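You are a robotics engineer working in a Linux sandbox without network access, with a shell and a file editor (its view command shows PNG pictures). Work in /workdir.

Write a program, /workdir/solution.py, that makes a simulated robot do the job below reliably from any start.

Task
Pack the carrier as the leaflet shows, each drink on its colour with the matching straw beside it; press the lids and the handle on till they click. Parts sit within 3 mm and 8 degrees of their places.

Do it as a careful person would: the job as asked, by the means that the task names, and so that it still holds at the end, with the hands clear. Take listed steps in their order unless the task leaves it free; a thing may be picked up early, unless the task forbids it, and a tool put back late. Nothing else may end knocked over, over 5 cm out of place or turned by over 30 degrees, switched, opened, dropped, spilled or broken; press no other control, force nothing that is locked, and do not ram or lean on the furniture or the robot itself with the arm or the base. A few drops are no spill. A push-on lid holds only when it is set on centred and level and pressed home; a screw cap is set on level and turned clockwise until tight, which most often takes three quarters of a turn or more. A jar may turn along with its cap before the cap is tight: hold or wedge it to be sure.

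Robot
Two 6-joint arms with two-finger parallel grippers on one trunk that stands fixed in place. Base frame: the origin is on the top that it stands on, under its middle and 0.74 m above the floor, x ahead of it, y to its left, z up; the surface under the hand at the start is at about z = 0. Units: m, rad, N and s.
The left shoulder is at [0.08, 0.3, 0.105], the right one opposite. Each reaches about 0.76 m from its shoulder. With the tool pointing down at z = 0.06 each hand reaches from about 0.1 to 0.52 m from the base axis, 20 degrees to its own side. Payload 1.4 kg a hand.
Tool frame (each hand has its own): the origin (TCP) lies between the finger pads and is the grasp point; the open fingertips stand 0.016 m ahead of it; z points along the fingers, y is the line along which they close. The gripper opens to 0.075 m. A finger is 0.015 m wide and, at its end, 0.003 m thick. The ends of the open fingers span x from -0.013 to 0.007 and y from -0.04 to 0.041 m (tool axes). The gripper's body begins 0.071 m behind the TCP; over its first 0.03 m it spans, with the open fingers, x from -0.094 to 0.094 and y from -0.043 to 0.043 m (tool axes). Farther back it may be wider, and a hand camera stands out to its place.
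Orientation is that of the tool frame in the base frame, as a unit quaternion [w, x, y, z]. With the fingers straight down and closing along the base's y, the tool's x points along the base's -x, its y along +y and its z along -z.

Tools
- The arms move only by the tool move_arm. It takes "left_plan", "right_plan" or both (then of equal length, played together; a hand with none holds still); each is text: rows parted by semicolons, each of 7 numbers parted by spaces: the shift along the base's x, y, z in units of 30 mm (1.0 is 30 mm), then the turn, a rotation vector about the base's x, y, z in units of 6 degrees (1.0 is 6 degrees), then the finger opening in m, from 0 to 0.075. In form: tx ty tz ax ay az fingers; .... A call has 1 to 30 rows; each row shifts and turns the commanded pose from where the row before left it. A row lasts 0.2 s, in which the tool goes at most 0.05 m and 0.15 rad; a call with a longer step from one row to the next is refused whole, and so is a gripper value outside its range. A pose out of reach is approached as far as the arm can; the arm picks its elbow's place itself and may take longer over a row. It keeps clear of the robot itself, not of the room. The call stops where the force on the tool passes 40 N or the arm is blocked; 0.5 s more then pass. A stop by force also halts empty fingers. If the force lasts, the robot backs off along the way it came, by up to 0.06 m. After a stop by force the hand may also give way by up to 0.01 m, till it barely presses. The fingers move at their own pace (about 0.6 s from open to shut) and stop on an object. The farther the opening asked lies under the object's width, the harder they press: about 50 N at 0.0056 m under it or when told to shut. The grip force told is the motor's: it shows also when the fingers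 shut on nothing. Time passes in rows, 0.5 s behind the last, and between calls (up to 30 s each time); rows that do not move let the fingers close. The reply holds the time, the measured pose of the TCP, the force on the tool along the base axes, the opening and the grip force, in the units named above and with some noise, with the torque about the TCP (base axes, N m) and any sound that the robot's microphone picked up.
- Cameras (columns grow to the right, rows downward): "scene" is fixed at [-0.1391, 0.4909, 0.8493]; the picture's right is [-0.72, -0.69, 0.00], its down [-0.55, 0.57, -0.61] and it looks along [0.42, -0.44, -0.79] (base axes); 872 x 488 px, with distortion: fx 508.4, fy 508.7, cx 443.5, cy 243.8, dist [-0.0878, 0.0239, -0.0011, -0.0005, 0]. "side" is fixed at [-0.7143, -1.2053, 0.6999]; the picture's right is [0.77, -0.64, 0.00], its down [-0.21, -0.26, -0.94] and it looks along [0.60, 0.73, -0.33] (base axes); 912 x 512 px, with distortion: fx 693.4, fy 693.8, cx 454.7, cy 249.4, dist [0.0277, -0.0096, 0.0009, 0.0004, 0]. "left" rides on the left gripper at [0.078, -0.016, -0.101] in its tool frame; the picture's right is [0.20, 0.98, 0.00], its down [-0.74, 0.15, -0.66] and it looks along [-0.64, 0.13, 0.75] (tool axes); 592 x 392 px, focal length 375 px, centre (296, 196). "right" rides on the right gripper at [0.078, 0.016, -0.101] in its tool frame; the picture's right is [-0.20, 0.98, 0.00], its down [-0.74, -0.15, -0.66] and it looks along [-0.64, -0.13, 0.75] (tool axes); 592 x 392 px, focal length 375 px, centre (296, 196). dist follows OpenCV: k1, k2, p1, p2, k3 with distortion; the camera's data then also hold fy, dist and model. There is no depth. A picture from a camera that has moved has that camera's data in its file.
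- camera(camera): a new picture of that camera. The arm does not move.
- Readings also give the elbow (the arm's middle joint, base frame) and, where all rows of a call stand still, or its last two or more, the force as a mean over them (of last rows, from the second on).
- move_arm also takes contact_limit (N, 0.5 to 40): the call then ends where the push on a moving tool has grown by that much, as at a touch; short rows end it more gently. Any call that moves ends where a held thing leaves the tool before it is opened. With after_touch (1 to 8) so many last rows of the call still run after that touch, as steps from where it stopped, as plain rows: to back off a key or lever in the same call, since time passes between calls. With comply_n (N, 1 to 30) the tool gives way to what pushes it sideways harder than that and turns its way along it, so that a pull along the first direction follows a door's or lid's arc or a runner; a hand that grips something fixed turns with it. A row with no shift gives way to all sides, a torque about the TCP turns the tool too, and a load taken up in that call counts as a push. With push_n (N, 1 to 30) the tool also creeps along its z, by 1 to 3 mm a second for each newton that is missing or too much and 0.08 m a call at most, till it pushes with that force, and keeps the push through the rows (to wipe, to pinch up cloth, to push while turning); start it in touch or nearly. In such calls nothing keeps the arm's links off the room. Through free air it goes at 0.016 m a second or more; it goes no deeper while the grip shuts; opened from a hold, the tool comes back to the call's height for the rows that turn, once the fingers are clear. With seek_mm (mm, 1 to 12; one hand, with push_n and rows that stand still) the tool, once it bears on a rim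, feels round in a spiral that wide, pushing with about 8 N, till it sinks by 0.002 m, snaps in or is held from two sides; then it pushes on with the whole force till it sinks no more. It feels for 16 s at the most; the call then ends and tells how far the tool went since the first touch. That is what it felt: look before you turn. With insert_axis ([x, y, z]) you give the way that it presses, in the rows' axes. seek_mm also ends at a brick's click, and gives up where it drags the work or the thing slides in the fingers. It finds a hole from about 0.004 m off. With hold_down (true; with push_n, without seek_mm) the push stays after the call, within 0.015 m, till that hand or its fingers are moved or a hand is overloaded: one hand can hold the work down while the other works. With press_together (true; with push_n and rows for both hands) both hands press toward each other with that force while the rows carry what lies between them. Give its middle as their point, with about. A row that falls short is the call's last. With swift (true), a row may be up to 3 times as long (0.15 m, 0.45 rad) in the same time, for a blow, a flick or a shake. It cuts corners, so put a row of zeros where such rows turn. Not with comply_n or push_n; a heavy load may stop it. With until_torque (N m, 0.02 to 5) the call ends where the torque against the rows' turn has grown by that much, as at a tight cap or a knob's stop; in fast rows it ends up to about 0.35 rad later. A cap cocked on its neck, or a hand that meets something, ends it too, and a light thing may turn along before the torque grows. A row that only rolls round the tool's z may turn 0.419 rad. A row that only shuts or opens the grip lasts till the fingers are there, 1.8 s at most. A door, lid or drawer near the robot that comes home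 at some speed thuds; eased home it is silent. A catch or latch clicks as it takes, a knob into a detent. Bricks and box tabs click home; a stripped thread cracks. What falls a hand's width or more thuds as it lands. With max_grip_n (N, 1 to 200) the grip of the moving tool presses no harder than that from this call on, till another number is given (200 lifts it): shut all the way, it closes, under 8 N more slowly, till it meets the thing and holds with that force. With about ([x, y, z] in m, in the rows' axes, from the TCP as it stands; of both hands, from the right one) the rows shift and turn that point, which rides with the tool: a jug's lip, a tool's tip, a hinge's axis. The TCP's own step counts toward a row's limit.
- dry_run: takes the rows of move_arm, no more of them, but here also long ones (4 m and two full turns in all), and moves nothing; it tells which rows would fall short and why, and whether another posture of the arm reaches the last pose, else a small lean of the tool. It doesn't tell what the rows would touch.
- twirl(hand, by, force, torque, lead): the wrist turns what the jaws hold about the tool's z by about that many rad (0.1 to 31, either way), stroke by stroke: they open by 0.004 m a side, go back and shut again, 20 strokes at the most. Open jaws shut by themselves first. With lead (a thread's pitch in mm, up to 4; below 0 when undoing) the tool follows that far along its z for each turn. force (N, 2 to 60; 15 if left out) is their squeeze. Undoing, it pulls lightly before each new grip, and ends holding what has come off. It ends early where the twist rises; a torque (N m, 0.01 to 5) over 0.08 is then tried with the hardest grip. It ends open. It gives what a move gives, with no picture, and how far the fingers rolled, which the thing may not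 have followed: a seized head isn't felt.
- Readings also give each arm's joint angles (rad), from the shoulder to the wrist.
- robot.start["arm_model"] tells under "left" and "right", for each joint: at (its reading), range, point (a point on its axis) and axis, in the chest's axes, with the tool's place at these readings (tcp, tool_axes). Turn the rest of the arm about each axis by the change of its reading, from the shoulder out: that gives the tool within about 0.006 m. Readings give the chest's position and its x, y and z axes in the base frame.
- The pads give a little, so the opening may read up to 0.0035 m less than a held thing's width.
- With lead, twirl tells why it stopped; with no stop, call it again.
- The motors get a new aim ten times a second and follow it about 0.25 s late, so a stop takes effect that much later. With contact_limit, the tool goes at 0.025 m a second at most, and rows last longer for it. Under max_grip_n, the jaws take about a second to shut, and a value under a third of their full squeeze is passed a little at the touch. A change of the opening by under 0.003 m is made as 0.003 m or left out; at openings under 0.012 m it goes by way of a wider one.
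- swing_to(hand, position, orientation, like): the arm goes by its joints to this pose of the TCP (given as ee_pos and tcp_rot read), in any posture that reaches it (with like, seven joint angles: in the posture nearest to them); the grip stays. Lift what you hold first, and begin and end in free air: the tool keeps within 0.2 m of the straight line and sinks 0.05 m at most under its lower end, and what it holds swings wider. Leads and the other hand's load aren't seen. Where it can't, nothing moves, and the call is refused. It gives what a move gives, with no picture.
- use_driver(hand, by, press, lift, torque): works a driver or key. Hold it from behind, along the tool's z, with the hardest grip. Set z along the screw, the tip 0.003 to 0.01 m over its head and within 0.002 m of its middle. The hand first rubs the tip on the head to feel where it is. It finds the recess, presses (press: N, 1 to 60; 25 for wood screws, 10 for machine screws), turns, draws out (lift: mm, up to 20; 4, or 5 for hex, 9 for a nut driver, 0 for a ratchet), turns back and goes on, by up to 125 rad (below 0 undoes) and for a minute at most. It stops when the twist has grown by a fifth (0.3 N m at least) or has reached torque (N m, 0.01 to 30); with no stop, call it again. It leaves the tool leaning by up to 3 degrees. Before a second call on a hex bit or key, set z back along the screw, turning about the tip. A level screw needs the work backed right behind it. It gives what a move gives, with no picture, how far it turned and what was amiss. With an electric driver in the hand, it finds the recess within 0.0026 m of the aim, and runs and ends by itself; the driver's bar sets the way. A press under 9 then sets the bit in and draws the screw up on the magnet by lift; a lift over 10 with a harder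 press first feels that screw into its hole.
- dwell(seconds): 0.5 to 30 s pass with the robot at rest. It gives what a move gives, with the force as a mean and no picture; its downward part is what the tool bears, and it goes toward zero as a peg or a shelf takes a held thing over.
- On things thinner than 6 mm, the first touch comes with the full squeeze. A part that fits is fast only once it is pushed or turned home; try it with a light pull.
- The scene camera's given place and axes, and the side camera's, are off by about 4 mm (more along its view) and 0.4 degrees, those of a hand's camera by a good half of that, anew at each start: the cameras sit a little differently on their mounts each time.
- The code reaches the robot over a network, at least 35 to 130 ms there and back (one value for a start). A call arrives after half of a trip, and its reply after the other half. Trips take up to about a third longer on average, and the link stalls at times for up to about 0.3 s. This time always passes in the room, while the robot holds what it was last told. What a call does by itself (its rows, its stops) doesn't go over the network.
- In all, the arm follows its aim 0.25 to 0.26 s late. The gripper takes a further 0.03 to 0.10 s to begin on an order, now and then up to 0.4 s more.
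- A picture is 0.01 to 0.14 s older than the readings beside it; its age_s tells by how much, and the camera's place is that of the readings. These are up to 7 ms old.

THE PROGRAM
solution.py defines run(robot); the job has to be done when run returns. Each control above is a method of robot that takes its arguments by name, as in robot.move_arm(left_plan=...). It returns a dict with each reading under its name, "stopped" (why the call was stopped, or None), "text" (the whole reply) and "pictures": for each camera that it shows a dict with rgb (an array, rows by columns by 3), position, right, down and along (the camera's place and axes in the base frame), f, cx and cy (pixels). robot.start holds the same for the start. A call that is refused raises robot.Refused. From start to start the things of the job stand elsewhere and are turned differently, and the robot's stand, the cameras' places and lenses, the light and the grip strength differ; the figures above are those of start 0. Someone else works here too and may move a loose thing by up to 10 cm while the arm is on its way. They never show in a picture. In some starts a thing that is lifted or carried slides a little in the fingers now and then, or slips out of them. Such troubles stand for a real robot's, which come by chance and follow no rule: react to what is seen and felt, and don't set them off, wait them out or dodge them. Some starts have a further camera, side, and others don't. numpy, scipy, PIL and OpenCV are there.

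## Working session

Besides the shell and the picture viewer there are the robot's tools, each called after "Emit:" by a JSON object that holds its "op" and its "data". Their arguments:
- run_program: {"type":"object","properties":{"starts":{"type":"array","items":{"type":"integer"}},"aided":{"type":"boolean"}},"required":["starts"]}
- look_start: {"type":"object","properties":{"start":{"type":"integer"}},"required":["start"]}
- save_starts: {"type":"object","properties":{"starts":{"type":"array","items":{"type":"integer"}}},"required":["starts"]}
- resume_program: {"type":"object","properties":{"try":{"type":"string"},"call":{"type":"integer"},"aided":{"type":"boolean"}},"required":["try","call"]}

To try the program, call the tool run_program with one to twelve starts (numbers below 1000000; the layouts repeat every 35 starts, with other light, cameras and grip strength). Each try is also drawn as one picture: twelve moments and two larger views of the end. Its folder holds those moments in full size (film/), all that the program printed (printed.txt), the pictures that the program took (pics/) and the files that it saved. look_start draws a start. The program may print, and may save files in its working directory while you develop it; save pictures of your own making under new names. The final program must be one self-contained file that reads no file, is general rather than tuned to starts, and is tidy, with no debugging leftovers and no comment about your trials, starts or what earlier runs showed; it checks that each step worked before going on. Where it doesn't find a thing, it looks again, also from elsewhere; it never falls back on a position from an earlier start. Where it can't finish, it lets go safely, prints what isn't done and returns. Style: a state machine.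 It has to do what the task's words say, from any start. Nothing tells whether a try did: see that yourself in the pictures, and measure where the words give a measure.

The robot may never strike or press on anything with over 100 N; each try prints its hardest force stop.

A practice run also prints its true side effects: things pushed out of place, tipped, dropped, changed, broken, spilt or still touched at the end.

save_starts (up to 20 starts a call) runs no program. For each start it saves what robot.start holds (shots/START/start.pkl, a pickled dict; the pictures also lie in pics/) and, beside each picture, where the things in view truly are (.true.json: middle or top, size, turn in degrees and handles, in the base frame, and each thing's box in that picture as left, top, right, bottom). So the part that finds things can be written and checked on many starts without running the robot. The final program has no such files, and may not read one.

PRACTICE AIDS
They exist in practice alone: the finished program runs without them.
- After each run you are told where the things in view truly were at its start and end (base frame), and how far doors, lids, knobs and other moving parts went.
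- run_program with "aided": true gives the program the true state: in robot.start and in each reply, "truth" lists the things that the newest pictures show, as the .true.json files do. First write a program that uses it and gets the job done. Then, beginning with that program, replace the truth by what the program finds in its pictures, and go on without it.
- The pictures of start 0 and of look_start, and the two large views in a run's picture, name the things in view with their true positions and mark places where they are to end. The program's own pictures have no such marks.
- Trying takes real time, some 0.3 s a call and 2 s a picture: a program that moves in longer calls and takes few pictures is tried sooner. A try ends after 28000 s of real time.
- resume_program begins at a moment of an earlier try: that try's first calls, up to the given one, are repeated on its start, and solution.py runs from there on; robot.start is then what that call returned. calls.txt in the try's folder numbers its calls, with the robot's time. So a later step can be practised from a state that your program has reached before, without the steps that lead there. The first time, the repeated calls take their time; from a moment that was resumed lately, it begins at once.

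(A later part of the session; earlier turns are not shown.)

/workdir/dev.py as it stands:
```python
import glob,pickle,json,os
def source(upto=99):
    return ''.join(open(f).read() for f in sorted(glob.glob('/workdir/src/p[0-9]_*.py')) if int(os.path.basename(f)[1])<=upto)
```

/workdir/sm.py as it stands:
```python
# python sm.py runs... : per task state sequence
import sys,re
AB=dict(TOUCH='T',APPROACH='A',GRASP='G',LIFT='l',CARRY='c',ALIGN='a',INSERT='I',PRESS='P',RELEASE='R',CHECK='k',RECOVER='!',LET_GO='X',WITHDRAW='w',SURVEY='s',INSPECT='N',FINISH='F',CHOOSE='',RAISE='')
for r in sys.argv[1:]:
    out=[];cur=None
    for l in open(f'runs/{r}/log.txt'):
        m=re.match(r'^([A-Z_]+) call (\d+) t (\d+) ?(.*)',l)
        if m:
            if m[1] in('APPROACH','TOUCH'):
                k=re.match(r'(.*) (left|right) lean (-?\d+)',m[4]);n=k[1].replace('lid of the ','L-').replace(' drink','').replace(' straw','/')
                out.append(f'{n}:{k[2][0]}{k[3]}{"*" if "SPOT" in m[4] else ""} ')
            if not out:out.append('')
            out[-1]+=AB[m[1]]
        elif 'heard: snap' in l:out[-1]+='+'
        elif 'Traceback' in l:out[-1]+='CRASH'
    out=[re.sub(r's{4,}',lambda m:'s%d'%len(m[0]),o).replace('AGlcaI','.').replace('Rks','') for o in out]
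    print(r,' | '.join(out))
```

Emit:
{"op": "run_program", "data": {"starts": [35,36,38,39,40,41,42,43,44,45,46,47], "aided": true}}

```text
start 35: the program ran to its end; ended at 792 s after 469 calls; force stops 0; side effects: none; picture: runs/019_start35/film.png
truly, at the start (base frame, m): cup carrier middle [0.349, 0.055, 0.022], turned 165.0 degrees; jelly drink middle [0.212, 0.292, 0.046], turned -87.0 degrees; wide straw middle [0.472, -0.283, 0.078], turned -90.0 degrees; jelly drink middle [0.291, 0.411, 0.046], turned -87.0 degrees; wide straw middle [0.471, -0.193, 0.078], turned -90.0 degrees; jelly drink middle [0.297, 0.296, 0.046], turned -87.0 degrees; wide straw middle [0.472, -0.328, 0.078], turned -89.0 degrees; jelly drink middle [0.206, 0.407, 0.046], turned -87.0 degrees; wide straw middle [0.472, -0.238, 0.078], turned -90.0 degrees; tall ice pack middle [0.386, 0.415, 0.038], turned -87.0 degrees; syrup bottle middle [0.391, 0.3, 0.039], turned -87.0 degrees; drink lid middle [0.266, -0.207, 0.014], turned -89.0 degrees; drink lid middle [0.267, -0.294, 0.014], turned -90.0 degrees; drink lid middle [0.361, -0.206, 0.014], turned -89.0 degrees; drink lid middle [0.362, -0.294, 0.014], turned -90.0 degrees; carrier handle middle [0.383, -0.379, 0.074], turned -90.0 degrees
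truly, at the end (base frame, m): cup carrier middle [0.349, 0.055, 0.022], turned 165.0 degrees; jelly drink middle [0.396, -0.002, 0.05], turned -178.0 degrees; wide straw middle [0.44, -0.038, 0.082], turned -60.0 degrees; jelly drink middle [0.278, 0.03, 0.05], turned -163.0 degrees; wide straw middle [0.225, 0.02, 0.082], turned -89.0 degrees; jelly drink middle [0.419, 0.082, 0.05], turned -117.0 degrees; wide straw middle [0.474, 0.089, 0.082], turned -45.0 degrees; jelly drink middle [0.3, 0.113, 0.05], turned -148.0 degrees; wide straw middle [0.259, 0.148, 0.082], turned -45.0 degrees; tall ice pack middle [0.349, 0.054, 0.042], turned 165.0 degrees; syrup bottle middle [0.245, 0.083, 0.043], turned -148.0 degrees; drink lid middle [0.396, -0.002, 0.097], turned -88.0 degrees; drink lid middle [0.3, 0.113, 0.097], turned -76.0 degrees; drink lid middle [0.419, 0.082, 0.097], turned -29.0 degrees; drink lid middle [0.278, 0.03, 0.097], turned -1.0 degrees; carrier handle middle [0.349, 0.055, 0.078], turned -15.0 degrees
done 15 calls 469 looks 136

start 36: the program ran to its end; ended at 856 s after 532 calls; force stops 0; side effects: none; picture: runs/019_start36/film.png
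truly, at the start (base frame, m): cup carrier middle [0.394, 0.045, 0.022], turned -87.0 degrees; jelly drink middle [0.224, 0.309, 0.046], turned -90.0 degrees; wide straw middle [0.47, -0.285, 0.078], turned -90.0 degrees; jelly drink middle [0.309, 0.424, 0.046], turned -90.0 degrees; wide straw middle [0.47, -0.195, 0.078], turned -90.0 degrees; jelly drink middle [0.309, 0.309, 0.046], turned -90.0 degrees; wide straw middle [0.47, -0.33, 0.078], turned -90.0 degrees; jelly drink middle [0.224, 0.424, 0.046], turned -90.0 degrees; wide straw middle [0.47, -0.24, 0.078], turned -90.0 degrees; tall ice pack middle [0.404, 0.424, 0.038], turned -90.0 degrees; syrup bottle middle [0.404, 0.309, 0.039], turned -90.0 degrees; drink lid middle [0.265, -0.207, 0.014], turned -90.0 degrees; drink lid middle [0.265, -0.295, 0.014], turned -90.0 degrees; drink lid middle [0.36, -0.207, 0.014], turned -90.0 degrees; drink lid middle [0.36, -0.295, 0.014], turned -90.0 degrees; carrier handle middle [0.38, -0.38, 0.074], turned -90.0 degrees
truly, at the end (base frame, m): cup carrier middle [0.394, 0.045, 0.022], turned -87.0 degrees; jelly drink middle [0.433, 0.109, 0.05], turned -148.0 degrees; wide straw middle [0.454, 0.159, 0.082], turned -42.0 degrees; jelly drink middle [0.438, -0.013, 0.05], turned -163.0 degrees; wide straw middle [0.464, -0.063, 0.082], turned -57.0 degrees; jelly drink middle [0.347, 0.106, 0.05], turned -118.0 degrees; wide straw middle [0.322, 0.153, 0.082], turned -12.0 degrees; jelly drink middle [0.353, -0.016, 0.05], turned -147.0 degrees; wide straw middle [0.333, -0.068, 0.082], turned -42.0 degrees; tall ice pack middle [0.393, 0.046, 0.042], turned -87.0 degrees; syrup bottle middle [0.398, -0.061, 0.043], turned -118.0 degrees; drink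 lid middle [0.433, 0.109, 0.097], turned -73.0 degrees; drink lid middle [0.347, 0.106, 0.097], turned -58.0 degrees; drink lid middle [0.438, -0.013, 0.097], turned -89.0 degrees; drink lid middle [0.353, -0.016, 0.097], turned -134.0 degrees; carrier handle middle [0.394, 0.045, 0.078], turned -87.0 degrees
lid of the blue drink: the part isn't where it was
done 15 calls 532 looks 149

start 38: the program ran to its end; ended at 915 s after 577 calls; force stops 0; side effects: none; picture: runs/019_start38/film.png
truly, at the start (base frame, m): cup carrier middle [0.355, 0.246, 0.022], turned -165.0 degrees; jelly drink middle [0.24, 0.5, 0.046], turned -78.0 degrees; wide straw middle [0.47, -0.085, 0.078], turned -90.0 degrees; jelly drink middle [0.299, 0.631, 0.046], turned -78.0 degrees; wide straw middle [0.47, 0.005, 0.078], turned -90.0 degrees; jelly drink middle [0.323, 0.518, 0.046], turned -78.0 degrees; wide straw middle [0.47, -0.13, 0.078], turned -90.0 degrees; jelly drink middle [0.216, 0.613, 0.046], turned -78.0 degrees; wide straw middle [0.47, -0.04, 0.078], turned -90.0 degrees; tall ice pack middle [0.392, 0.65, 0.038], turned -78.0 degrees; syrup bottle middle [0.416, 0.538, 0.039], turned -78.0 degrees; drink lid middle [0.265, -0.007, 0.014], turned -90.0 degrees; drink lid middle [0.265, -0.095, 0.014], turned -90.0 degrees; drink lid middle [0.36, -0.007, 0.014], turned -90.0 degrees; drink lid middle [0.36, -0.095, 0.014], turned -90.0 degrees; carrier handle middle [0.38, -0.18, 0.074], turned -90.0 degrees
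truly, at the end (base frame, m): cup carrier middle [0.355, 0.246, 0.022], turned -165.0 degrees; jelly drink middle [0.423, 0.221, 0.05], turned -137.0 degrees; wide straw middle [0.479, 0.211, 0.082], turned -90.0 degrees; jelly drink middle [0.305, 0.189, 0.05], turned -166.0 degrees; wide straw middle [0.265, 0.153, 0.082], turned -60.0 degrees; jelly drink middle [0.402, 0.303, 0.05], turned -123.0 degrees; wide straw middle [0.445, 0.338, 0.082], turned -30.0 degrees; jelly drink middle [0.284, 0.271, 0.05], turned -138.0 degrees; wide straw middle [0.231, 0.281, 0.082], turned -30.0 degrees; tall ice pack middle [0.354, 0.246, 0.042], turned -165.0 degrees; syrup bottle middle [0.252, 0.219, 0.043], turned -153.0 degrees; drink lid middle [0.402, 0.303, 0.097], turned -31.0 degrees; drink lid middle [0.305, 0.189, 0.097], turned -76.0 degrees; drink lid middle [0.423, 0.221, 0.097], turned -45.0 degrees; drink lid middle [0.284, 0.271, 0.097], turned -137.0 degrees; carrier handle middle [0.355, 0.246, 0.078], turned 15.0 degrees
handle: set down, to be taken up another way
done 15 calls 577 looks 157

start 39: the program ran to its end; ended at 806 s after 506 calls; force stops 0; side effects: none; picture: runs/019_start39/film.png
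truly, at the start (base frame, m): cup carrier middle [0.363, 0.083, 0.022], turned -96.0 degrees; jelly drink middle [0.249, 0.346, 0.046], turned -86.0 degrees; wide straw middle [0.47, -0.235, 0.078], turned -90.0 degrees; jelly drink middle [0.325, 0.466, 0.046], turned -86.0 degrees; wide straw middle [0.47, -0.145, 0.078], turned -90.0 degrees; jelly drink middle [0.333, 0.352, 0.046], turned -86.0 degrees; wide straw middle [0.47, -0.28, 0.078], turned -90.0 degrees; jelly drink middle [0.24, 0.46, 0.046], turned -86.0 degrees; wide straw middle [0.47, -0.19, 0.078], turned -90.0 degrees; tall ice pack middle [0.42, 0.473, 0.038], turned -86.0 degrees; syrup bottle middle [0.428, 0.358, 0.039], turned -86.0 degrees; drink lid middle [0.265, -0.157, 0.014], turned -90.0 degrees; drink lid middle [0.265, -0.245, 0.014], turned -90.0 degrees; drink lid middle [0.36, -0.157, 0.014], turned -90.0 degrees; drink lid middle [0.36, -0.245, 0.014], turned -90.0 degrees; carrier handle middle [0.38, -0.33, 0.074], turned -90.0 degrees
truly, at the end (base frame, m): cup carrier middle [0.363, 0.083, 0.022], turned -96.0 degrees; jelly drink middle [0.411, 0.14, 0.05], turned -122.0 degrees; wide straw middle [0.44, 0.187, 0.082], turned -36.0 degrees; jelly drink middle [0.399, 0.018, 0.05], turned -152.0 degrees; wide straw middle [0.418, -0.034, 0.082], turned 54.0 degrees; jelly drink middle [0.326, 0.149, 0.05], turned -137.0 degrees; wide straw middle [0.309, 0.2, 0.082], turned 24.0 degrees; jelly drink middle [0.314, 0.027, 0.05], turned -168.0 degrees; wide straw middle [0.287, -0.021, 0.082], turned -51.0 degrees; tall ice pack middle [0.363, 0.083, 0.042], turned -96.0 degrees; syrup bottle middle [0.352, -0.023, 0.043], turned -136.0 degrees; drink lid middle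 [0.399, 0.018, 0.097], turned -50.0 degrees; drink lid middle [0.314, 0.027, 0.097], turned -52.0 degrees; drink lid middle [0.411, 0.14, 0.097], turned -33.0 degrees; drink lid middle [0.326, 0.149, 0.097], turned -36.0 degrees; carrier handle middle [0.363, 0.083, 0.078], turned -96.0 degrees
done 15 calls 506 looks 142

start 40: the program ran to its end; ended at 841 s after 501 calls; force stops 0; side effects: none; picture: runs/019_start40/film.png
truly, at the start (base frame, m): cup carrier middle [0.352, 0.197, 0.022], turned -176.0 degrees; jelly drink middle [0.231, 0.453, 0.046], turned -89.0 degrees; wide straw middle [0.47, -0.085, 0.078], turned -90.0 degrees; jelly drink middle [0.314, 0.569, 0.046], turned -89.0 degrees; wide straw middle [0.47, 0.005, 0.078], turned -90.0 degrees; jelly drink middle [0.316, 0.454, 0.046], turned -89.0 degrees; wide straw middle [0.47, -0.13, 0.078], turned -90.0 degrees; jelly drink middle [0.229, 0.568, 0.046], turned -89.0 degrees; wide straw middle [0.47, -0.04, 0.078], turned -90.0 degrees; tall ice pack middle [0.409, 0.571, 0.038], turned -89.0 degrees; syrup bottle middle [0.411, 0.456, 0.039], turned -89.0 degrees; drink lid middle [0.265, -0.007, 0.014], turned -90.0 degrees; drink lid middle [0.265, -0.095, 0.014], turned -90.0 degrees; drink lid middle [0.36, -0.007, 0.014], turned -90.0 degrees; drink lid middle [0.36, -0.095, 0.014], turned -90.0 degrees; carrier handle middle [0.38, -0.18, 0.074], turned -90.0 degrees
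truly, at the end (base frame, m): cup carrier middle [0.352, 0.197, 0.022], turned -176.0 degrees; jelly drink middle [0.415, 0.159, 0.05], turned -145.0 degrees; wide straw middle [0.469, 0.14, 0.082], turned -41.0 degrees; jelly drink middle [0.294, 0.151, 0.05], turned -160.0 degrees; wide straw middle [0.247, 0.123, 0.082], turned -71.0 degrees; jelly drink middle [0.409, 0.245, 0.05], turned -130.0 degrees; wide straw middle [0.458, 0.271, 0.082], turned -42.0 degrees; jelly drink middle [0.287, 0.235, 0.05], turned -160.0 degrees; wide straw middle [0.237, 0.255, 0.082], turned -43.0 degrees; tall ice pack middle [0.352, 0.196, 0.042], turned -176.0 degrees; syrup bottle middle [0.246, 0.189, 0.043], turned -161.0 degrees; drink lid middle [0.409, 0.245, 0.097], turned -41.0 degrees; drink lid middle [0.267, -0.096, 0.014], turned -90.0 degrees; drink lid middle [0.415, 0.159, 0.097], turned -57.0 degrees; drink lid middle [0.362, -0.097, 0.014], turned -90.0 degrees; carrier handle middle [0.352, 0.197, 0.078], turned 4.0 degrees
lid of the green drink: no grip reaches both the part and its seat
lid of the green drink: no grip reaches both the part and its seat
lid of the green drink: no grip reaches both the part and its seat
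lid of the blue drink: no grip reaches both the part and its seat
lid of the blue drink: no grip reaches both the part and its seat
lid of the blue drink: no grip reaches both the part and its seat
lid of the green drink: no grip reaches both the part and its seat
lid of the green drink: no grip reaches both the part and its seat
lid of the green drink: no grip reaches both the part and its seat
lid of the blue drink: no grip reaches both the part and its seat
lid of the blue drink: no grip reaches both the part and its seat
lid of the blue drink: no grip reaches both the part and its seat
lid of the green drink: no grip reaches both the part and its seat
lid of the green drink: no grip reaches both the part and its seat
lid of the green drink: no grip reaches both the part and its seat
lid of the blue drink: no grip reaches both the part and its seat
lid of the blue drink: no grip reaches both the part and its seat
lid of the blue drink: no grip reaches both the part and its seat
lid of the green drink: no grip reaches both the part and its seat
lid of the blue drink: no grip reaches both the part and its seat
handle: set down, to be taken up another way
not done: lid of the green drink
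not done: lid of the blue drink
done 13 calls 501 looks 147

start 41: the program ran to its end; ended at 847 s after 527 calls; force stops 0; side effects: none; picture: runs/019_start41/film.png
truly, at the start (base frame, m): cup carrier middle [0.352, -0.038, 0.022], turned -93.0 degrees; jelly drink middle [0.23, 0.217, 0.046], turned -94.0 degrees; wide straw middle [0.47, -0.335, 0.078], turned -90.0 degrees; jelly drink middle [0.323, 0.326, 0.046], turned -94.0 degrees; wide straw middle [0.47, -0.245, 0.078], turned -90.0 degrees; jelly drink middle [0.315, 0.211, 0.046], turned -94.0 degrees; wide straw middle [0.47, -0.38, 0.078], turned -90.0 degrees; jelly drink middle [0.238, 0.332, 0.046], turned -94.0 degrees; wide straw middle [0.47, -0.29, 0.078], turned -90.0 degrees; tall ice pack middle [0.418, 0.319, 0.038], turned -94.0 degrees; syrup bottle middle [0.41, 0.204, 0.039], turned -94.0 degrees; drink lid middle [0.265, -0.257, 0.014], turned -90.0 degrees; drink lid middle [0.265, -0.345, 0.014], turned -90.0 degrees; drink lid middle [0.36, -0.257, 0.014], turned -90.0 degrees; drink lid middle [0.36, -0.345, 0.014], turned -90.0 degrees; carrier handle middle [0.38, -0.43, 0.074], turned -90.0 degrees
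truly, at the end (base frame, m): cup carrier middle [0.352, -0.038, 0.022], turned -93.0 degrees; jelly drink middle [0.399, 0.022, 0.05], turned -112.0 degrees; wide straw middle [0.425, 0.069, 0.082], turned -47.0 degrees; jelly drink middle [0.392, -0.1, 0.05], turned -142.0 degrees; wide straw middle [0.413, -0.152, 0.082], turned 57.0 degrees; jelly drink middle [0.314, 0.026, 0.05], turned -112.0 degrees; wide straw middle [0.293, 0.077, 0.082], turned -3.0 degrees; jelly drink middle [0.306, -0.095, 0.05], turned 173.0 degrees; wide straw middle [0.28, -0.145, 0.082], turned -32.0 degrees; tall ice pack middle [0.352, -0.038, 0.042], turned -94.0 degrees; syrup bottle middle [0.346, -0.145, 0.043], turned -127.0 degrees; drink lid middle [0.392, -0.1, 0.097], turned -91.0 degrees; drink lid middle [0.306, -0.095, 0.097], turned -48.0 degrees; drink lid middle [0.399, 0.022, 0.097], turned -33.0 degrees; drink lid middle [0.314, 0.026, 0.097], turned -47.0 degrees; carrier handle middle [0.352, -0.038, 0.078], turned -93.0 degrees
done 15 calls 527 looks 146

start 42: the program ran to its end; ended at 814 s after 522 calls; force stops 0; side effects: none; picture: runs/019_start42/film.png
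truly, at the start (base frame, m): cup carrier middle [0.335, 0.224, 0.022], turned -85.0 degrees; jelly drink middle [0.251, 0.487, 0.046], turned -86.0 degrees; wide straw middle [0.47, -0.085, 0.078], turned -90.0 degrees; jelly drink middle [0.327, 0.608, 0.046], turned -86.0 degrees; wide straw middle [0.47, 0.005, 0.078], turned -90.0 degrees; jelly drink middle [0.336, 0.494, 0.046], turned -86.0 degrees; wide straw middle [0.47, -0.13, 0.078], turned -90.0 degrees; jelly drink middle [0.242, 0.602, 0.046], turned -86.0 degrees; wide straw middle [0.47, -0.04, 0.078], turned -90.0 degrees; tall ice pack middle [0.422, 0.616, 0.038], turned -86.0 degrees; syrup bottle middle [0.43, 0.501, 0.039], turned -86.0 degrees; drink lid middle [0.265, -0.007, 0.014], turned -90.0 degrees; drink lid middle [0.265, -0.095, 0.014], turned -90.0 degrees; drink lid middle [0.36, -0.007, 0.014], turned -90.0 degrees; drink lid middle [0.36, -0.095, 0.014], turned -90.0 degrees; carrier handle middle [0.38, -0.18, 0.074], turned -90.0 degrees
truly, at the end (base frame, m): cup carrier middle [0.335, 0.223, 0.022], turned -85.0 degrees; jelly drink middle [0.372, 0.288, 0.05], turned -112.0 degrees; wide straw middle [0.392, 0.339, 0.082], turned -70.0 degrees; jelly drink middle [0.382, 0.166, 0.05], turned -156.0 degrees; wide straw middle [0.41, 0.119, 0.082], turned -55.0 degrees; jelly drink middle [0.286, 0.281, 0.05], turned -127.0 degrees; wide straw middle [0.261, 0.329, 0.082], turned -11.0 degrees; jelly drink middle [0.296, 0.16, 0.05], turned -172.0 degrees; wide straw middle [0.279, 0.107, 0.082], turned -56.0 degrees; tall ice pack middle [0.335, 0.223, 0.042], turned -85.0 degrees; syrup bottle middle [0.344, 0.117, 0.043], turned -95.0 degrees; drink lid middle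 [0.372, 0.288, 0.097], turned -11.0 degrees; drink lid middle [0.296, 0.16, 0.097], turned -9.0 degrees; drink lid middle [0.382, 0.166, 0.097], turned -56.0 degrees; drink lid middle [0.286, 0.281, 0.097], turned -70.0 degrees; carrier handle middle [0.335, 0.223, 0.078], turned -86.0 degrees
handle: set down, to be taken up another way
done 15 calls 522 looks 143

start 43: the program ran to its end; ended at 979 s after 582 calls; force stops 0; side effects: none; picture: runs/019_start43/film.png
truly, at the start (base frame, m): cup carrier middle [0.356, -0.001, 0.022], turned -92.0 degrees; jelly drink middle [0.251, 0.27, 0.046], turned -93.0 degrees; wide straw middle [0.47, -0.285, 0.078], turned -90.0 degrees; jelly drink middle [0.341, 0.381, 0.046], turned -93.0 degrees; wide straw middle [0.47, -0.195, 0.078], turned -90.0 degrees; jelly drink middle [0.336, 0.266, 0.046], turned -93.0 degrees; wide straw middle [0.47, -0.33, 0.078], turned -90.0 degrees; jelly drink middle [0.257, 0.385, 0.046], turned -93.0 degrees; wide straw middle [0.47, -0.241, 0.078], turned -90.0 degrees; tall ice pack middle [0.436, 0.376, 0.038], turned -93.0 degrees; syrup bottle middle [0.431, 0.261, 0.039], turned -93.0 degrees; drink lid middle [0.265, -0.207, 0.014], turned -90.0 degrees; drink lid middle [0.265, -0.295, 0.014], turned -90.0 degrees; drink lid middle [0.36, -0.207, 0.014], turned -90.0 degrees; drink lid middle [0.36, -0.295, 0.014], turned -90.0 degrees; carrier handle middle [0.38, -0.38, 0.074], turned -90.0 degrees
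truly, at the end (base frame, m): cup carrier middle [0.356, -0.001, 0.022], turned -92.0 degrees; jelly drink middle [0.401, 0.058, 0.05], turned -125.0 degrees; wide straw middle [0.426, 0.107, 0.082], turned -46.0 degrees; jelly drink middle [0.395, -0.064, 0.05], turned -156.0 degrees; wide straw middle [0.417, -0.115, 0.082], turned -63.0 degrees; jelly drink middle [0.316, 0.061, 0.05], turned -125.0 degrees; wide straw middle [0.294, 0.113, 0.082], turned 13.0 degrees; jelly drink middle [0.309, -0.059, 0.05], turned -154.0 degrees; wide straw middle [0.285, -0.109, 0.082], turned -47.0 degrees; tall ice pack middle [0.356, -0.001, 0.042], turned -92.0 degrees; syrup bottle middle [0.352, -0.107, 0.043], turned -139.0 degrees; drink lid middle [0.395, -0.064, 0.097], turned -48.0 degrees; drink lid middle [0.309, -0.059, 0.097], turned -78.0 degrees; drink lid middle [0.401, 0.058, 0.097], turned -48.0 degrees; drink lid middle [0.316, 0.061, 0.097], turned -16.0 degrees; carrier handle middle [0.356, -0.001, 0.078], turned -92.0 degrees
lid of the yellow drink: the part doesn't go in
done 15 calls 582 looks 168

start 44: the program ran to its end; ended at 850 s after 506 calls; force stops 0; side effects: none; picture: runs/019_start44/film.png
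truly, at the start (base frame, m): cup carrier middle [0.366, 0.069, 0.022], turned -79.0 degrees; jelly drink middle [0.247, 0.36, 0.046], turned -90.0 degrees; wide straw middle [0.47, -0.235, 0.078], turned -90.0 degrees; jelly drink middle [0.333, 0.475, 0.046], turned -90.0 degrees; wide straw middle [0.47, -0.145, 0.078], turned -90.0 degrees; jelly drink middle [0.332, 0.36, 0.046], turned -90.0 degrees; wide straw middle [0.47, -0.28, 0.078], turned -90.0 degrees; jelly drink middle [0.248, 0.475, 0.046], turned -90.0 degrees; wide straw middle [0.47, -0.19, 0.078], turned -90.0 degrees; tall ice pack middle [0.428, 0.474, 0.038], turned -90.0 degrees; syrup bottle middle [0.427, 0.359, 0.039], turned -90.0 degrees; drink lid middle [0.265, -0.157, 0.014], turned -90.0 degrees; drink lid middle [0.265, -0.245, 0.014], turned -90.0 degrees; drink lid middle [0.36, -0.157, 0.014], turned -90.0 degrees; drink lid middle [0.36, -0.245, 0.014], turned -90.0 degrees; carrier handle middle [0.38, -0.33, 0.074], turned -90.0 degrees
truly, at the end (base frame, m): cup carrier middle [0.366, 0.069, 0.022], turned -79.0 degrees; jelly drink middle [0.396, 0.138, 0.05], turned -136.0 degrees; wide straw middle [0.41, 0.19, 0.082], turned -34.0 degrees; jelly drink middle [0.419, 0.019, 0.05], turned -152.0 degrees; wide straw middle [0.452, -0.028, 0.082], turned -49.0 degrees; jelly drink middle [0.311, 0.122, 0.05], turned -169.0 degrees; wide straw middle [0.28, 0.166, 0.082], turned 26.0 degrees; jelly drink middle [0.334, 0.002, 0.05], turned 161.0 degrees; wide straw middle [0.322, -0.052, 0.082], turned -34.0 degrees; tall ice pack middle [0.366, 0.069, 0.042], turned -79.0 degrees; syrup bottle middle [0.385, -0.036, 0.043], turned -139.0 degrees; drink lid middle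 [0.396, 0.138, 0.097], turned -77.0 degrees; drink lid middle [0.311, 0.122, 0.097], turned -20.0 degrees; drink lid middle [0.419, 0.019, 0.097], turned -96.0 degrees; drink lid middle [0.334, 0.002, 0.097], turned -64.0 degrees; carrier handle middle [0.366, 0.069, 0.078], turned -79.0 degrees
done 15 calls 506 looks 140

start 45: the program ran to its end; ended at 981 s after 589 calls; force stops 0; side effects: none; picture: runs/019_start45/film.png
truly, at the start (base frame, m): cup carrier middle [0.347, 0.224, 0.022], turned -96.0 degrees; jelly drink middle [0.193, 0.488, 0.046], turned -87.0 degrees; wide straw middle [0.47, -0.085, 0.078], turned -90.0 degrees; jelly drink middle [0.272, 0.608, 0.046], turned -87.0 degrees; wide straw middle [0.47, 0.005, 0.078], turned -90.0 degrees; jelly drink middle [0.278, 0.493, 0.046], turned -87.0 degrees; wide straw middle [0.47, -0.13, 0.078], turned -90.0 degrees; jelly drink middle [0.187, 0.603, 0.046], turned -87.0 degrees; wide straw middle [0.47, -0.04, 0.078], turned -90.0 degrees; tall ice pack middle [0.367, 0.613, 0.038], turned -87.0 degrees; syrup bottle middle [0.373, 0.498, 0.039], turned -87.0 degrees; drink lid middle [0.265, -0.007, 0.014], turned -90.0 degrees; drink lid middle [0.265, -0.095, 0.014], turned -90.0 degrees; drink lid middle [0.36, -0.007, 0.014], turned -90.0 degrees; drink lid middle [0.36, -0.095, 0.014], turned -90.0 degrees; carrier handle middle [0.38, -0.18, 0.074], turned -90.0 degrees
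truly, at the end (base frame, m): cup carrier middle [0.347, 0.224, 0.022], turned -96.0 degrees; jelly drink middle [0.395, 0.279, 0.05], turned -123.0 degrees; wide straw middle [0.424, 0.327, 0.082], turned -65.0 degrees; jelly drink middle [0.383, 0.16, 0.05], turned -167.0 degrees; wide straw middle [0.402, 0.107, 0.082], turned -51.0 degrees; jelly drink middle [0.309, 0.289, 0.05], turned -137.0 degrees; wide straw middle [0.293, 0.341, 0.082], turned -6.0 degrees; jelly drink middle [0.297, 0.168, 0.05], turned 178.0 degrees; wide straw middle [0.271, 0.12, 0.082], turned -66.0 degrees; tall ice pack middle [0.347, 0.223, 0.042], turned -96.0 degrees; syrup bottle middle [0.337, 0.118, 0.043], turned 58.0 degrees; drink lid middle [0.383, 0.16, 0.097], turned -35.0 degrees; drink lid middle [0.309, 0.289, 0.097], turned -20.0 degrees; drink lid middle [0.395, 0.279, 0.097], turned -37.0 degrees; drink lid middle [0.297, 0.168, 0.097], turned -125.0 degrees; carrier handle middle [0.347, 0.224, 0.078], turned -96.0 degrees
handle: set down, to be taken up another way
done 15 calls 589 looks 161

start 46: the program ran to its end; ended at 862 s after 533 calls; force stops 0; side effects: none; picture: runs/019_start46/film.png
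truly, at the start (base frame, m): cup carrier middle [0.321, 0.181, 0.022], turned 167.0 degrees; jelly drink middle [0.202, 0.495, 0.046], turned -100.0 degrees; wide straw middle [0.47, -0.085, 0.078], turned -90.0 degrees; jelly drink middle [0.305, 0.594, 0.046], turned -100.0 degrees; wide straw middle [0.47, 0.005, 0.078], turned -90.0 degrees; jelly drink middle [0.286, 0.481, 0.046], turned -100.0 degrees; wide straw middle [0.47, -0.13, 0.078], turned -90.0 degrees; jelly drink middle [0.221, 0.609, 0.046], turned -100.0 degrees; wide straw middle [0.47, -0.04, 0.078], turned -90.0 degrees; tall ice pack middle [0.399, 0.578, 0.038], turned -100.0 degrees; syrup bottle middle [0.379, 0.465, 0.039], turned -100.0 degrees; drink lid middle [0.265, -0.007, 0.014], turned -90.0 degrees; drink lid middle [0.265, -0.095, 0.014], turned -90.0 degrees; drink lid middle [0.36, -0.007, 0.014], turned -90.0 degrees; drink lid middle [0.36, -0.095, 0.014], turned -90.0 degrees; carrier handle middle [0.38, -0.18, 0.074], turned -90.0 degrees
truly, at the end (base frame, m): cup carrier middle [0.321, 0.181, 0.022], turned 167.0 degrees; jelly drink middle [0.37, 0.125, 0.05], turned 175.0 degrees; wide straw middle [0.416, 0.092, 0.082], turned -58.0 degrees; jelly drink middle [0.252, 0.153, 0.05], turned 167.0 degrees; wide straw middle [0.198, 0.141, 0.082], turned -103.0 degrees; jelly drink middle [0.389, 0.21, 0.05], turned -158.0 degrees; wide straw middle [0.445, 0.221, 0.082], turned -73.0 degrees; jelly drink middle [0.27, 0.236, 0.05], turned 172.0 degrees; wide straw middle [0.227, 0.27, 0.082], turned -57.0 degrees; tall ice pack middle [0.321, 0.181, 0.042], turned 167.0 degrees; syrup bottle middle [0.216, 0.204, 0.043], turned 172.0 degrees; drink lid middle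 [0.37, 0.125, 0.097], turned -88.0 degrees; drink lid middle [0.27, 0.236, 0.097], turned -59.0 degrees; drink lid middle [0.389, 0.21, 0.097], turned -74.0 degrees; drink lid middle [0.252, 0.153, 0.097], turned -30.0 degrees; carrier handle middle [0.321, 0.181, 0.078], turned -13.0 degrees
handle: set down, to be taken up another way
done 15 calls 533 looks 150

start 47: the program ran to its end; ended at 1087 s after 758 calls; force stops 0; side effects: none; picture: runs/019_start47/film.png
truly, at the start (base frame, m): cup carrier middle [0.325, 0.199, 0.022], turned -176.0 degrees; jelly drink middle [0.245, 0.436, 0.046], turned -72.0 degrees; wide straw middle [0.47, -0.085, 0.078], turned -90.0 degrees; jelly drink middle [0.29, 0.572, 0.046], turned -72.0 degrees; wide straw middle [0.47, 0.005, 0.078], turned -90.0 degrees; jelly drink middle [0.326, 0.463, 0.046], turned -72.0 degrees; wide straw middle [0.47, -0.13, 0.078], turned -90.0 degrees; jelly drink middle [0.209, 0.545, 0.046], turned -72.0 degrees; wide straw middle [0.47, -0.04, 0.078], turned -90.0 degrees; tall ice pack middle [0.38, 0.602, 0.038], turned -72.0 degrees; syrup bottle middle [0.416, 0.492, 0.039], turned -72.0 degrees; drink lid middle [0.265, -0.007, 0.014], turned -90.0 degrees; drink lid middle [0.265, -0.095, 0.014], turned -90.0 degrees; drink lid middle [0.36, -0.007, 0.014], turned -90.0 degrees; drink lid middle [0.36, -0.095, 0.014], turned -90.0 degrees; carrier handle middle [0.38, -0.18, 0.074], turned -90.0 degrees
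truly, at the end (base frame, m): cup carrier middle [0.326, 0.199, 0.022], turned -176.0 degrees; jelly drink middle [0.388, 0.161, 0.05], turned -127.0 degrees; wide straw middle [0.441, 0.141, 0.082], turned -41.0 degrees; jelly drink middle [0.267, 0.153, 0.05], turned -143.0 degrees; wide straw middle [0.22, 0.125, 0.082], turned -71.0 degrees; jelly drink middle [0.383, 0.248, 0.05], turned -112.0 degrees; wide straw middle [0.432, 0.273, 0.082], turned -41.0 degrees; jelly drink middle [0.261, 0.237, 0.05], turned -143.0 degrees; wide straw middle [0.21, 0.257, 0.082], turned -52.0 degrees; tall ice pack middle [0.325, 0.199, 0.042], turned -176.0 degrees; syrup bottle middle [0.219, 0.193, 0.043], turned -157.0 degrees; drink lid middle [0.383, 0.248, 0.097], turned -30.0 degrees; drink lid middle [0.267, 0.153, 0.097], turned -71.0 degrees; drink lid middle [0.388, 0.161, 0.097], turned -86.0 degrees; drink lid middle [0.261, 0.237, 0.097], turned -99.0 degrees; carrier handle middle [0.326, 0.199, 0.078], turned 4.0 degrees
blue straw: the part doesn't go in
blue straw: the part doesn't go in
blue straw: the part doesn't go in
blue straw: the part isn't over its seat
blue straw: set down, to be taken up another way
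handle: no way to the seat
handle: no way to the seat
handle: no way to the seat
handle: set down, to be taken up another way
handle: set down, to be taken up another way
done 15 calls 758 looks 204
```

```bash
cd /workdir && python sm.py $(ls runs | grep ^019_); cat lg.py; cat tplan.py
```

```text
019_start35 s9 | yellow:l15 . | pink:l22 . | blue:l7 . | green:l7 . | L-yellow:r30 .P+ | L-pink:r15 .P+ | L-blue:r22 .P+ | L-green:r15 .P+ | ice pack:l22 . | bottle:l15 . | yellow/:r45 . | pink/:r22 . | blue/:r30 . | green/:r15 . | handle:r22 .P+NF
019_start36 s14 | green:l22 . | pink:l15 . | blue:l15 . | yellow:l7 . | L-green:r22 .P+ | L-pink:l30 .P+ | L-blue:r15 A!ss | L-blue:r15 .P+ | L-yellow:r30 .P+ | bottle:l22 . | ice pack:l22 . | green/:r30 . | pink/:r53 AGlcawaIwaI | blue/:r15 . | yellow/:r38 . | handle:r38 .P+NF
019_start38 s15 | pink:l15 . | yellow:l7 . | green:l15 . | blue:l7 . | L-pink:l15 .waIP+s | L-yellow:l15 .P+ | L-green:l15 .P+s | L-blue:l22 .P+ | ice pack:l22 . | bottle:l-15 . | pink/:l53 . | yellow/:l45 .waI | green/:l38 . | blue/:l38 . | handle:r68 .P | handle:l15 TP+NF
019_start39 s11 | pink:l15 . | green:l15 . | yellow:l7 . | blue:l15 . | L-pink:l30 .P+ | L-green:l22 .P+ | L-yellow:r30 .P+ | L-blue:r15 .P+ | ice pack:l15 . | bottle:l15 . | pink/:r53 .waI | green/:r-15 . | yellow/:r38 . | blue/:r15 . | handle:r45 .P+NF
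019_start40 s27 | pink:l15 . | yellow:l15 . | green:l15 . | blue:l7 . | L-pink:l15 .P+ | L-yellow:l15 .P+21 | ice pack:l22 . | bottle:l15 . | pink/:r53 . | yellow/:l45 . | green/:l38 . | blue/:l38 .waI | handle:r45 .P | handle:l15 TP+NF
019_start41 s13 | pink:l15 . | green:l30 . | yellow:l7 . | blue:l22 . | L-pink:r22 .P+ | L-green:r15 .P+ | L-yellow:r15 .P+ | L-blue:r15 .P+ | ice pack:l15 . | bottle:l30 . | pink/:r38 .waI | green/:r-15 . | yellow/:r22 . | blue/:r15 . | handle:r30 .P+NF
019_start42 s11 | green:l7 . | pink:l7 . | blue:l7 . | yellow:l7 . | L-green:l15 .P+ | L-pink:l7 .P+ | L-blue:l15 .P+ | L-yellow:l15 .P+ | bottle:l-0 . | ice pack:l22 . | green/:l38 . | pink/:l45 . | blue/:r22 . | yellow/:l45 . | handle:l68 .P | handle:l15 TP+NF
019_start43 s14 | pink:l15 . | green:l22 . | yellow:l7 . | blue:l15 . | L-pink:r22 .waIP+ | L-green:r15 .waIP+ | L-yellow:r22 .waIwaIwaIw!scaIP+ | L-blue:r15 .P+ | ice pack:l15 . | bottle:l22 . | pink/:r45 .waI | green/:r22 . | yellow/:r22 . | blue/:r15 . | handle:r30 .P+NF
019_start44 s12 | green:l15 . | pink:l7 . | blue:l7 . | yellow:l-0 . | L-green:r22 .P+ | L-pink:l15 .P+ | L-blue:r15 .P+ | L-yellow:r22 .P+ | bottle:l15 . | ice pack:l22 . | green/:r30 . | pink/:r53 . | blue/:r15 . | yellow/:r30 . | handle:r30 .P+NF
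019_start45 s11 | pink:l7 . | green:l7 . | yellow:l7 . | blue:l7 . | L-pink:l15 .P+ | L-green:l15 .P+ | L-yellow:l15 .waIP+ | L-blue:l22 .P+ | ice pack:l22 . | bottle:l-7 . | pink/:l45 . | green/:l38 . | yellow/:l45 . | blue/:r22 . | handle:l68 .waIwaIwaIP | handle:l15 TP+NF
019_start46 s11 | yellow:l7 . | pink:l7 . | blue:l7 . | green:l7 . | L-yellow:l15 .waIP+ | L-pink:l15 .P+ | L-blue:l15 .P+ | L-green:r22 .P+ | ice pack:l15 . | bottle:l15 . | yellow/:l53 .s | pink/:r38 . | blue/:r45 .waI | green/:r30 . | handle:r38 .P | handle:l15 TP+NF
019_start47 s9 | pink:l15 . | yellow:l7 . | green:l7 . | blue:l7 . | L-pink:l15 .P+ | L-yellow:l15 .P+ | L-green:l15 .P+ | L-blue:l22 .waIP+ | ice pack:l15 . | bottle:l-15 . | pink/:r45 . | yellow/:l45 . | green/:l38 . | blue/:r45 .waIwaIwaIw!scaIwaIwaIwaIw!scaIwaIwaIwaIw!scaIwa!scawaI | blue/:r45 . | handle:r45 AGlc!sc!sc!scaI | handle:r45 .P | handle:l15 TP+NF
# python lg.py run [task substring] [v]  : compact log
import sys,re
L=open(f'runs/{sys.argv[1]}/log.txt').read().split('\n');key=sys.argv[2] if len(sys.argv)>2 else '';v=sys.argv[3] if len(sys.argv)>3 else ''
on=not key
for l in L:
    m=re.match(r'^([A-Z]+) call (\d+) t (\d+) ?(.*)',l)
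    if m:
        on=key in l and (m[1]!='CHOOSE')
        if on:print(l if m[1]=='APPROACH' else '%s %s t%s %s'%(m[1],m[2],m[3],l[l.rfind('op '):] if m[4] else ''))
        continue
    if not on:continue
    if l.startswith('     ') and 'm' not in v:continue
    if l.startswith('   send') and 's' not in v:continue
    l=re.sub(r' missing \[\]| unknown 0|\d\.\ds part [a-z]+ ?[a-z0-9]*(?= seen)','',l);print(re.sub(r'\s+',' ',l).replace('[ ','[')[:200])
from dev import *
exec(source(6));import time,sys
np.set_printoptions(precision=2,suppress=True,linewidth=200)
class R: Refused=Exception
def setup(n):
    r=R();r.start=pickle.load(open(f'shots/{n}/start.pkl','rb'));arms=[Arm(r,h) for h in('left','right')]
    TH=json.load(open(f'shots/{n}/pics/000_scene.true.json'))['things'];things=[];k=iter(['pink','green','yellow','blue']);k2=iter(['pink','green','yellow','blue']);W=[]
    for t in TH:
        nm=t['name'];c=''
        if 'jelly' in nm:c=next(k);K=drink(c)
        elif 'straw' in nm:c=next(k2);K=straw(c)
        else:K={'cup carrier':CARRIER,'drink lid':LID,'tall ice pack':PACK,'syrup bottle':BOTTLE,'carrier handle':HANDLE}[nm]
        things.append(Thing((c+' '+K.name).strip(),K));W.append(pose(t['centre'][:2]+[t['foot_top_z'][0]],[0,0,t['yaw']*DEG]))
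    b=Belief(arms,things);b.state[:]=0
    for t,w in zip(things,W): b.put(t,None,w,np.zeros((6,6)));t.in_stand=bool(t.kind.stand)
    return b
if __name__=='__main__':
  for n in map(int,sys.argv[1:]):
    b=setup(n);C=b.where(b.carrier);o='%d '%n;t0=time.time();wells=iter(WELLS.values())
    for name in('drink','lid','bottle','ice pack','straw','handle'):
        o+=' |'+name[:3]
        for t in[t for t in b.things if t.kind.name==name]:
            c=t.name.split()[0];xy=WELLS[c] if name=='drink' else next(wells) if name=='lid' else SOCKETS[c] if name=='straw' else(107,0) if name=='bottle' else(0,0)
            seat=C@pose(np.array([*xy,FLOOR+(79 if name=='lid' else 0)])*MM);P=best_plan(b,t,Seat(None,seat,t.kind.depth))
            if P: p=P;o+=' %s%.0f%s'%(p.arm.side[0],np.degrees(np.arctan2(-p.hold[2,0],-p.hold[2,2])),'' if p.goal.local is seat else 'SPOT%s%.0f'%(p.goal.local[:2,3],twist_of(p.goal.local)[5]/DEG))+('@%s%s'%(p.grip.point[1],'xyz'[p.grip.axis.argmax()]) if name=='handle' else '@%d'%p.grip.point[2] if name in('straw','bottle','ice pack') else '')
            else:o+=' NONE'
            b.leave_stand(t);b.put(t,None,seat,np.zeros((6,6)));t.in_stand=False
    print(o,'%.0fs'%(time.time()-t0),flush=True)
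```

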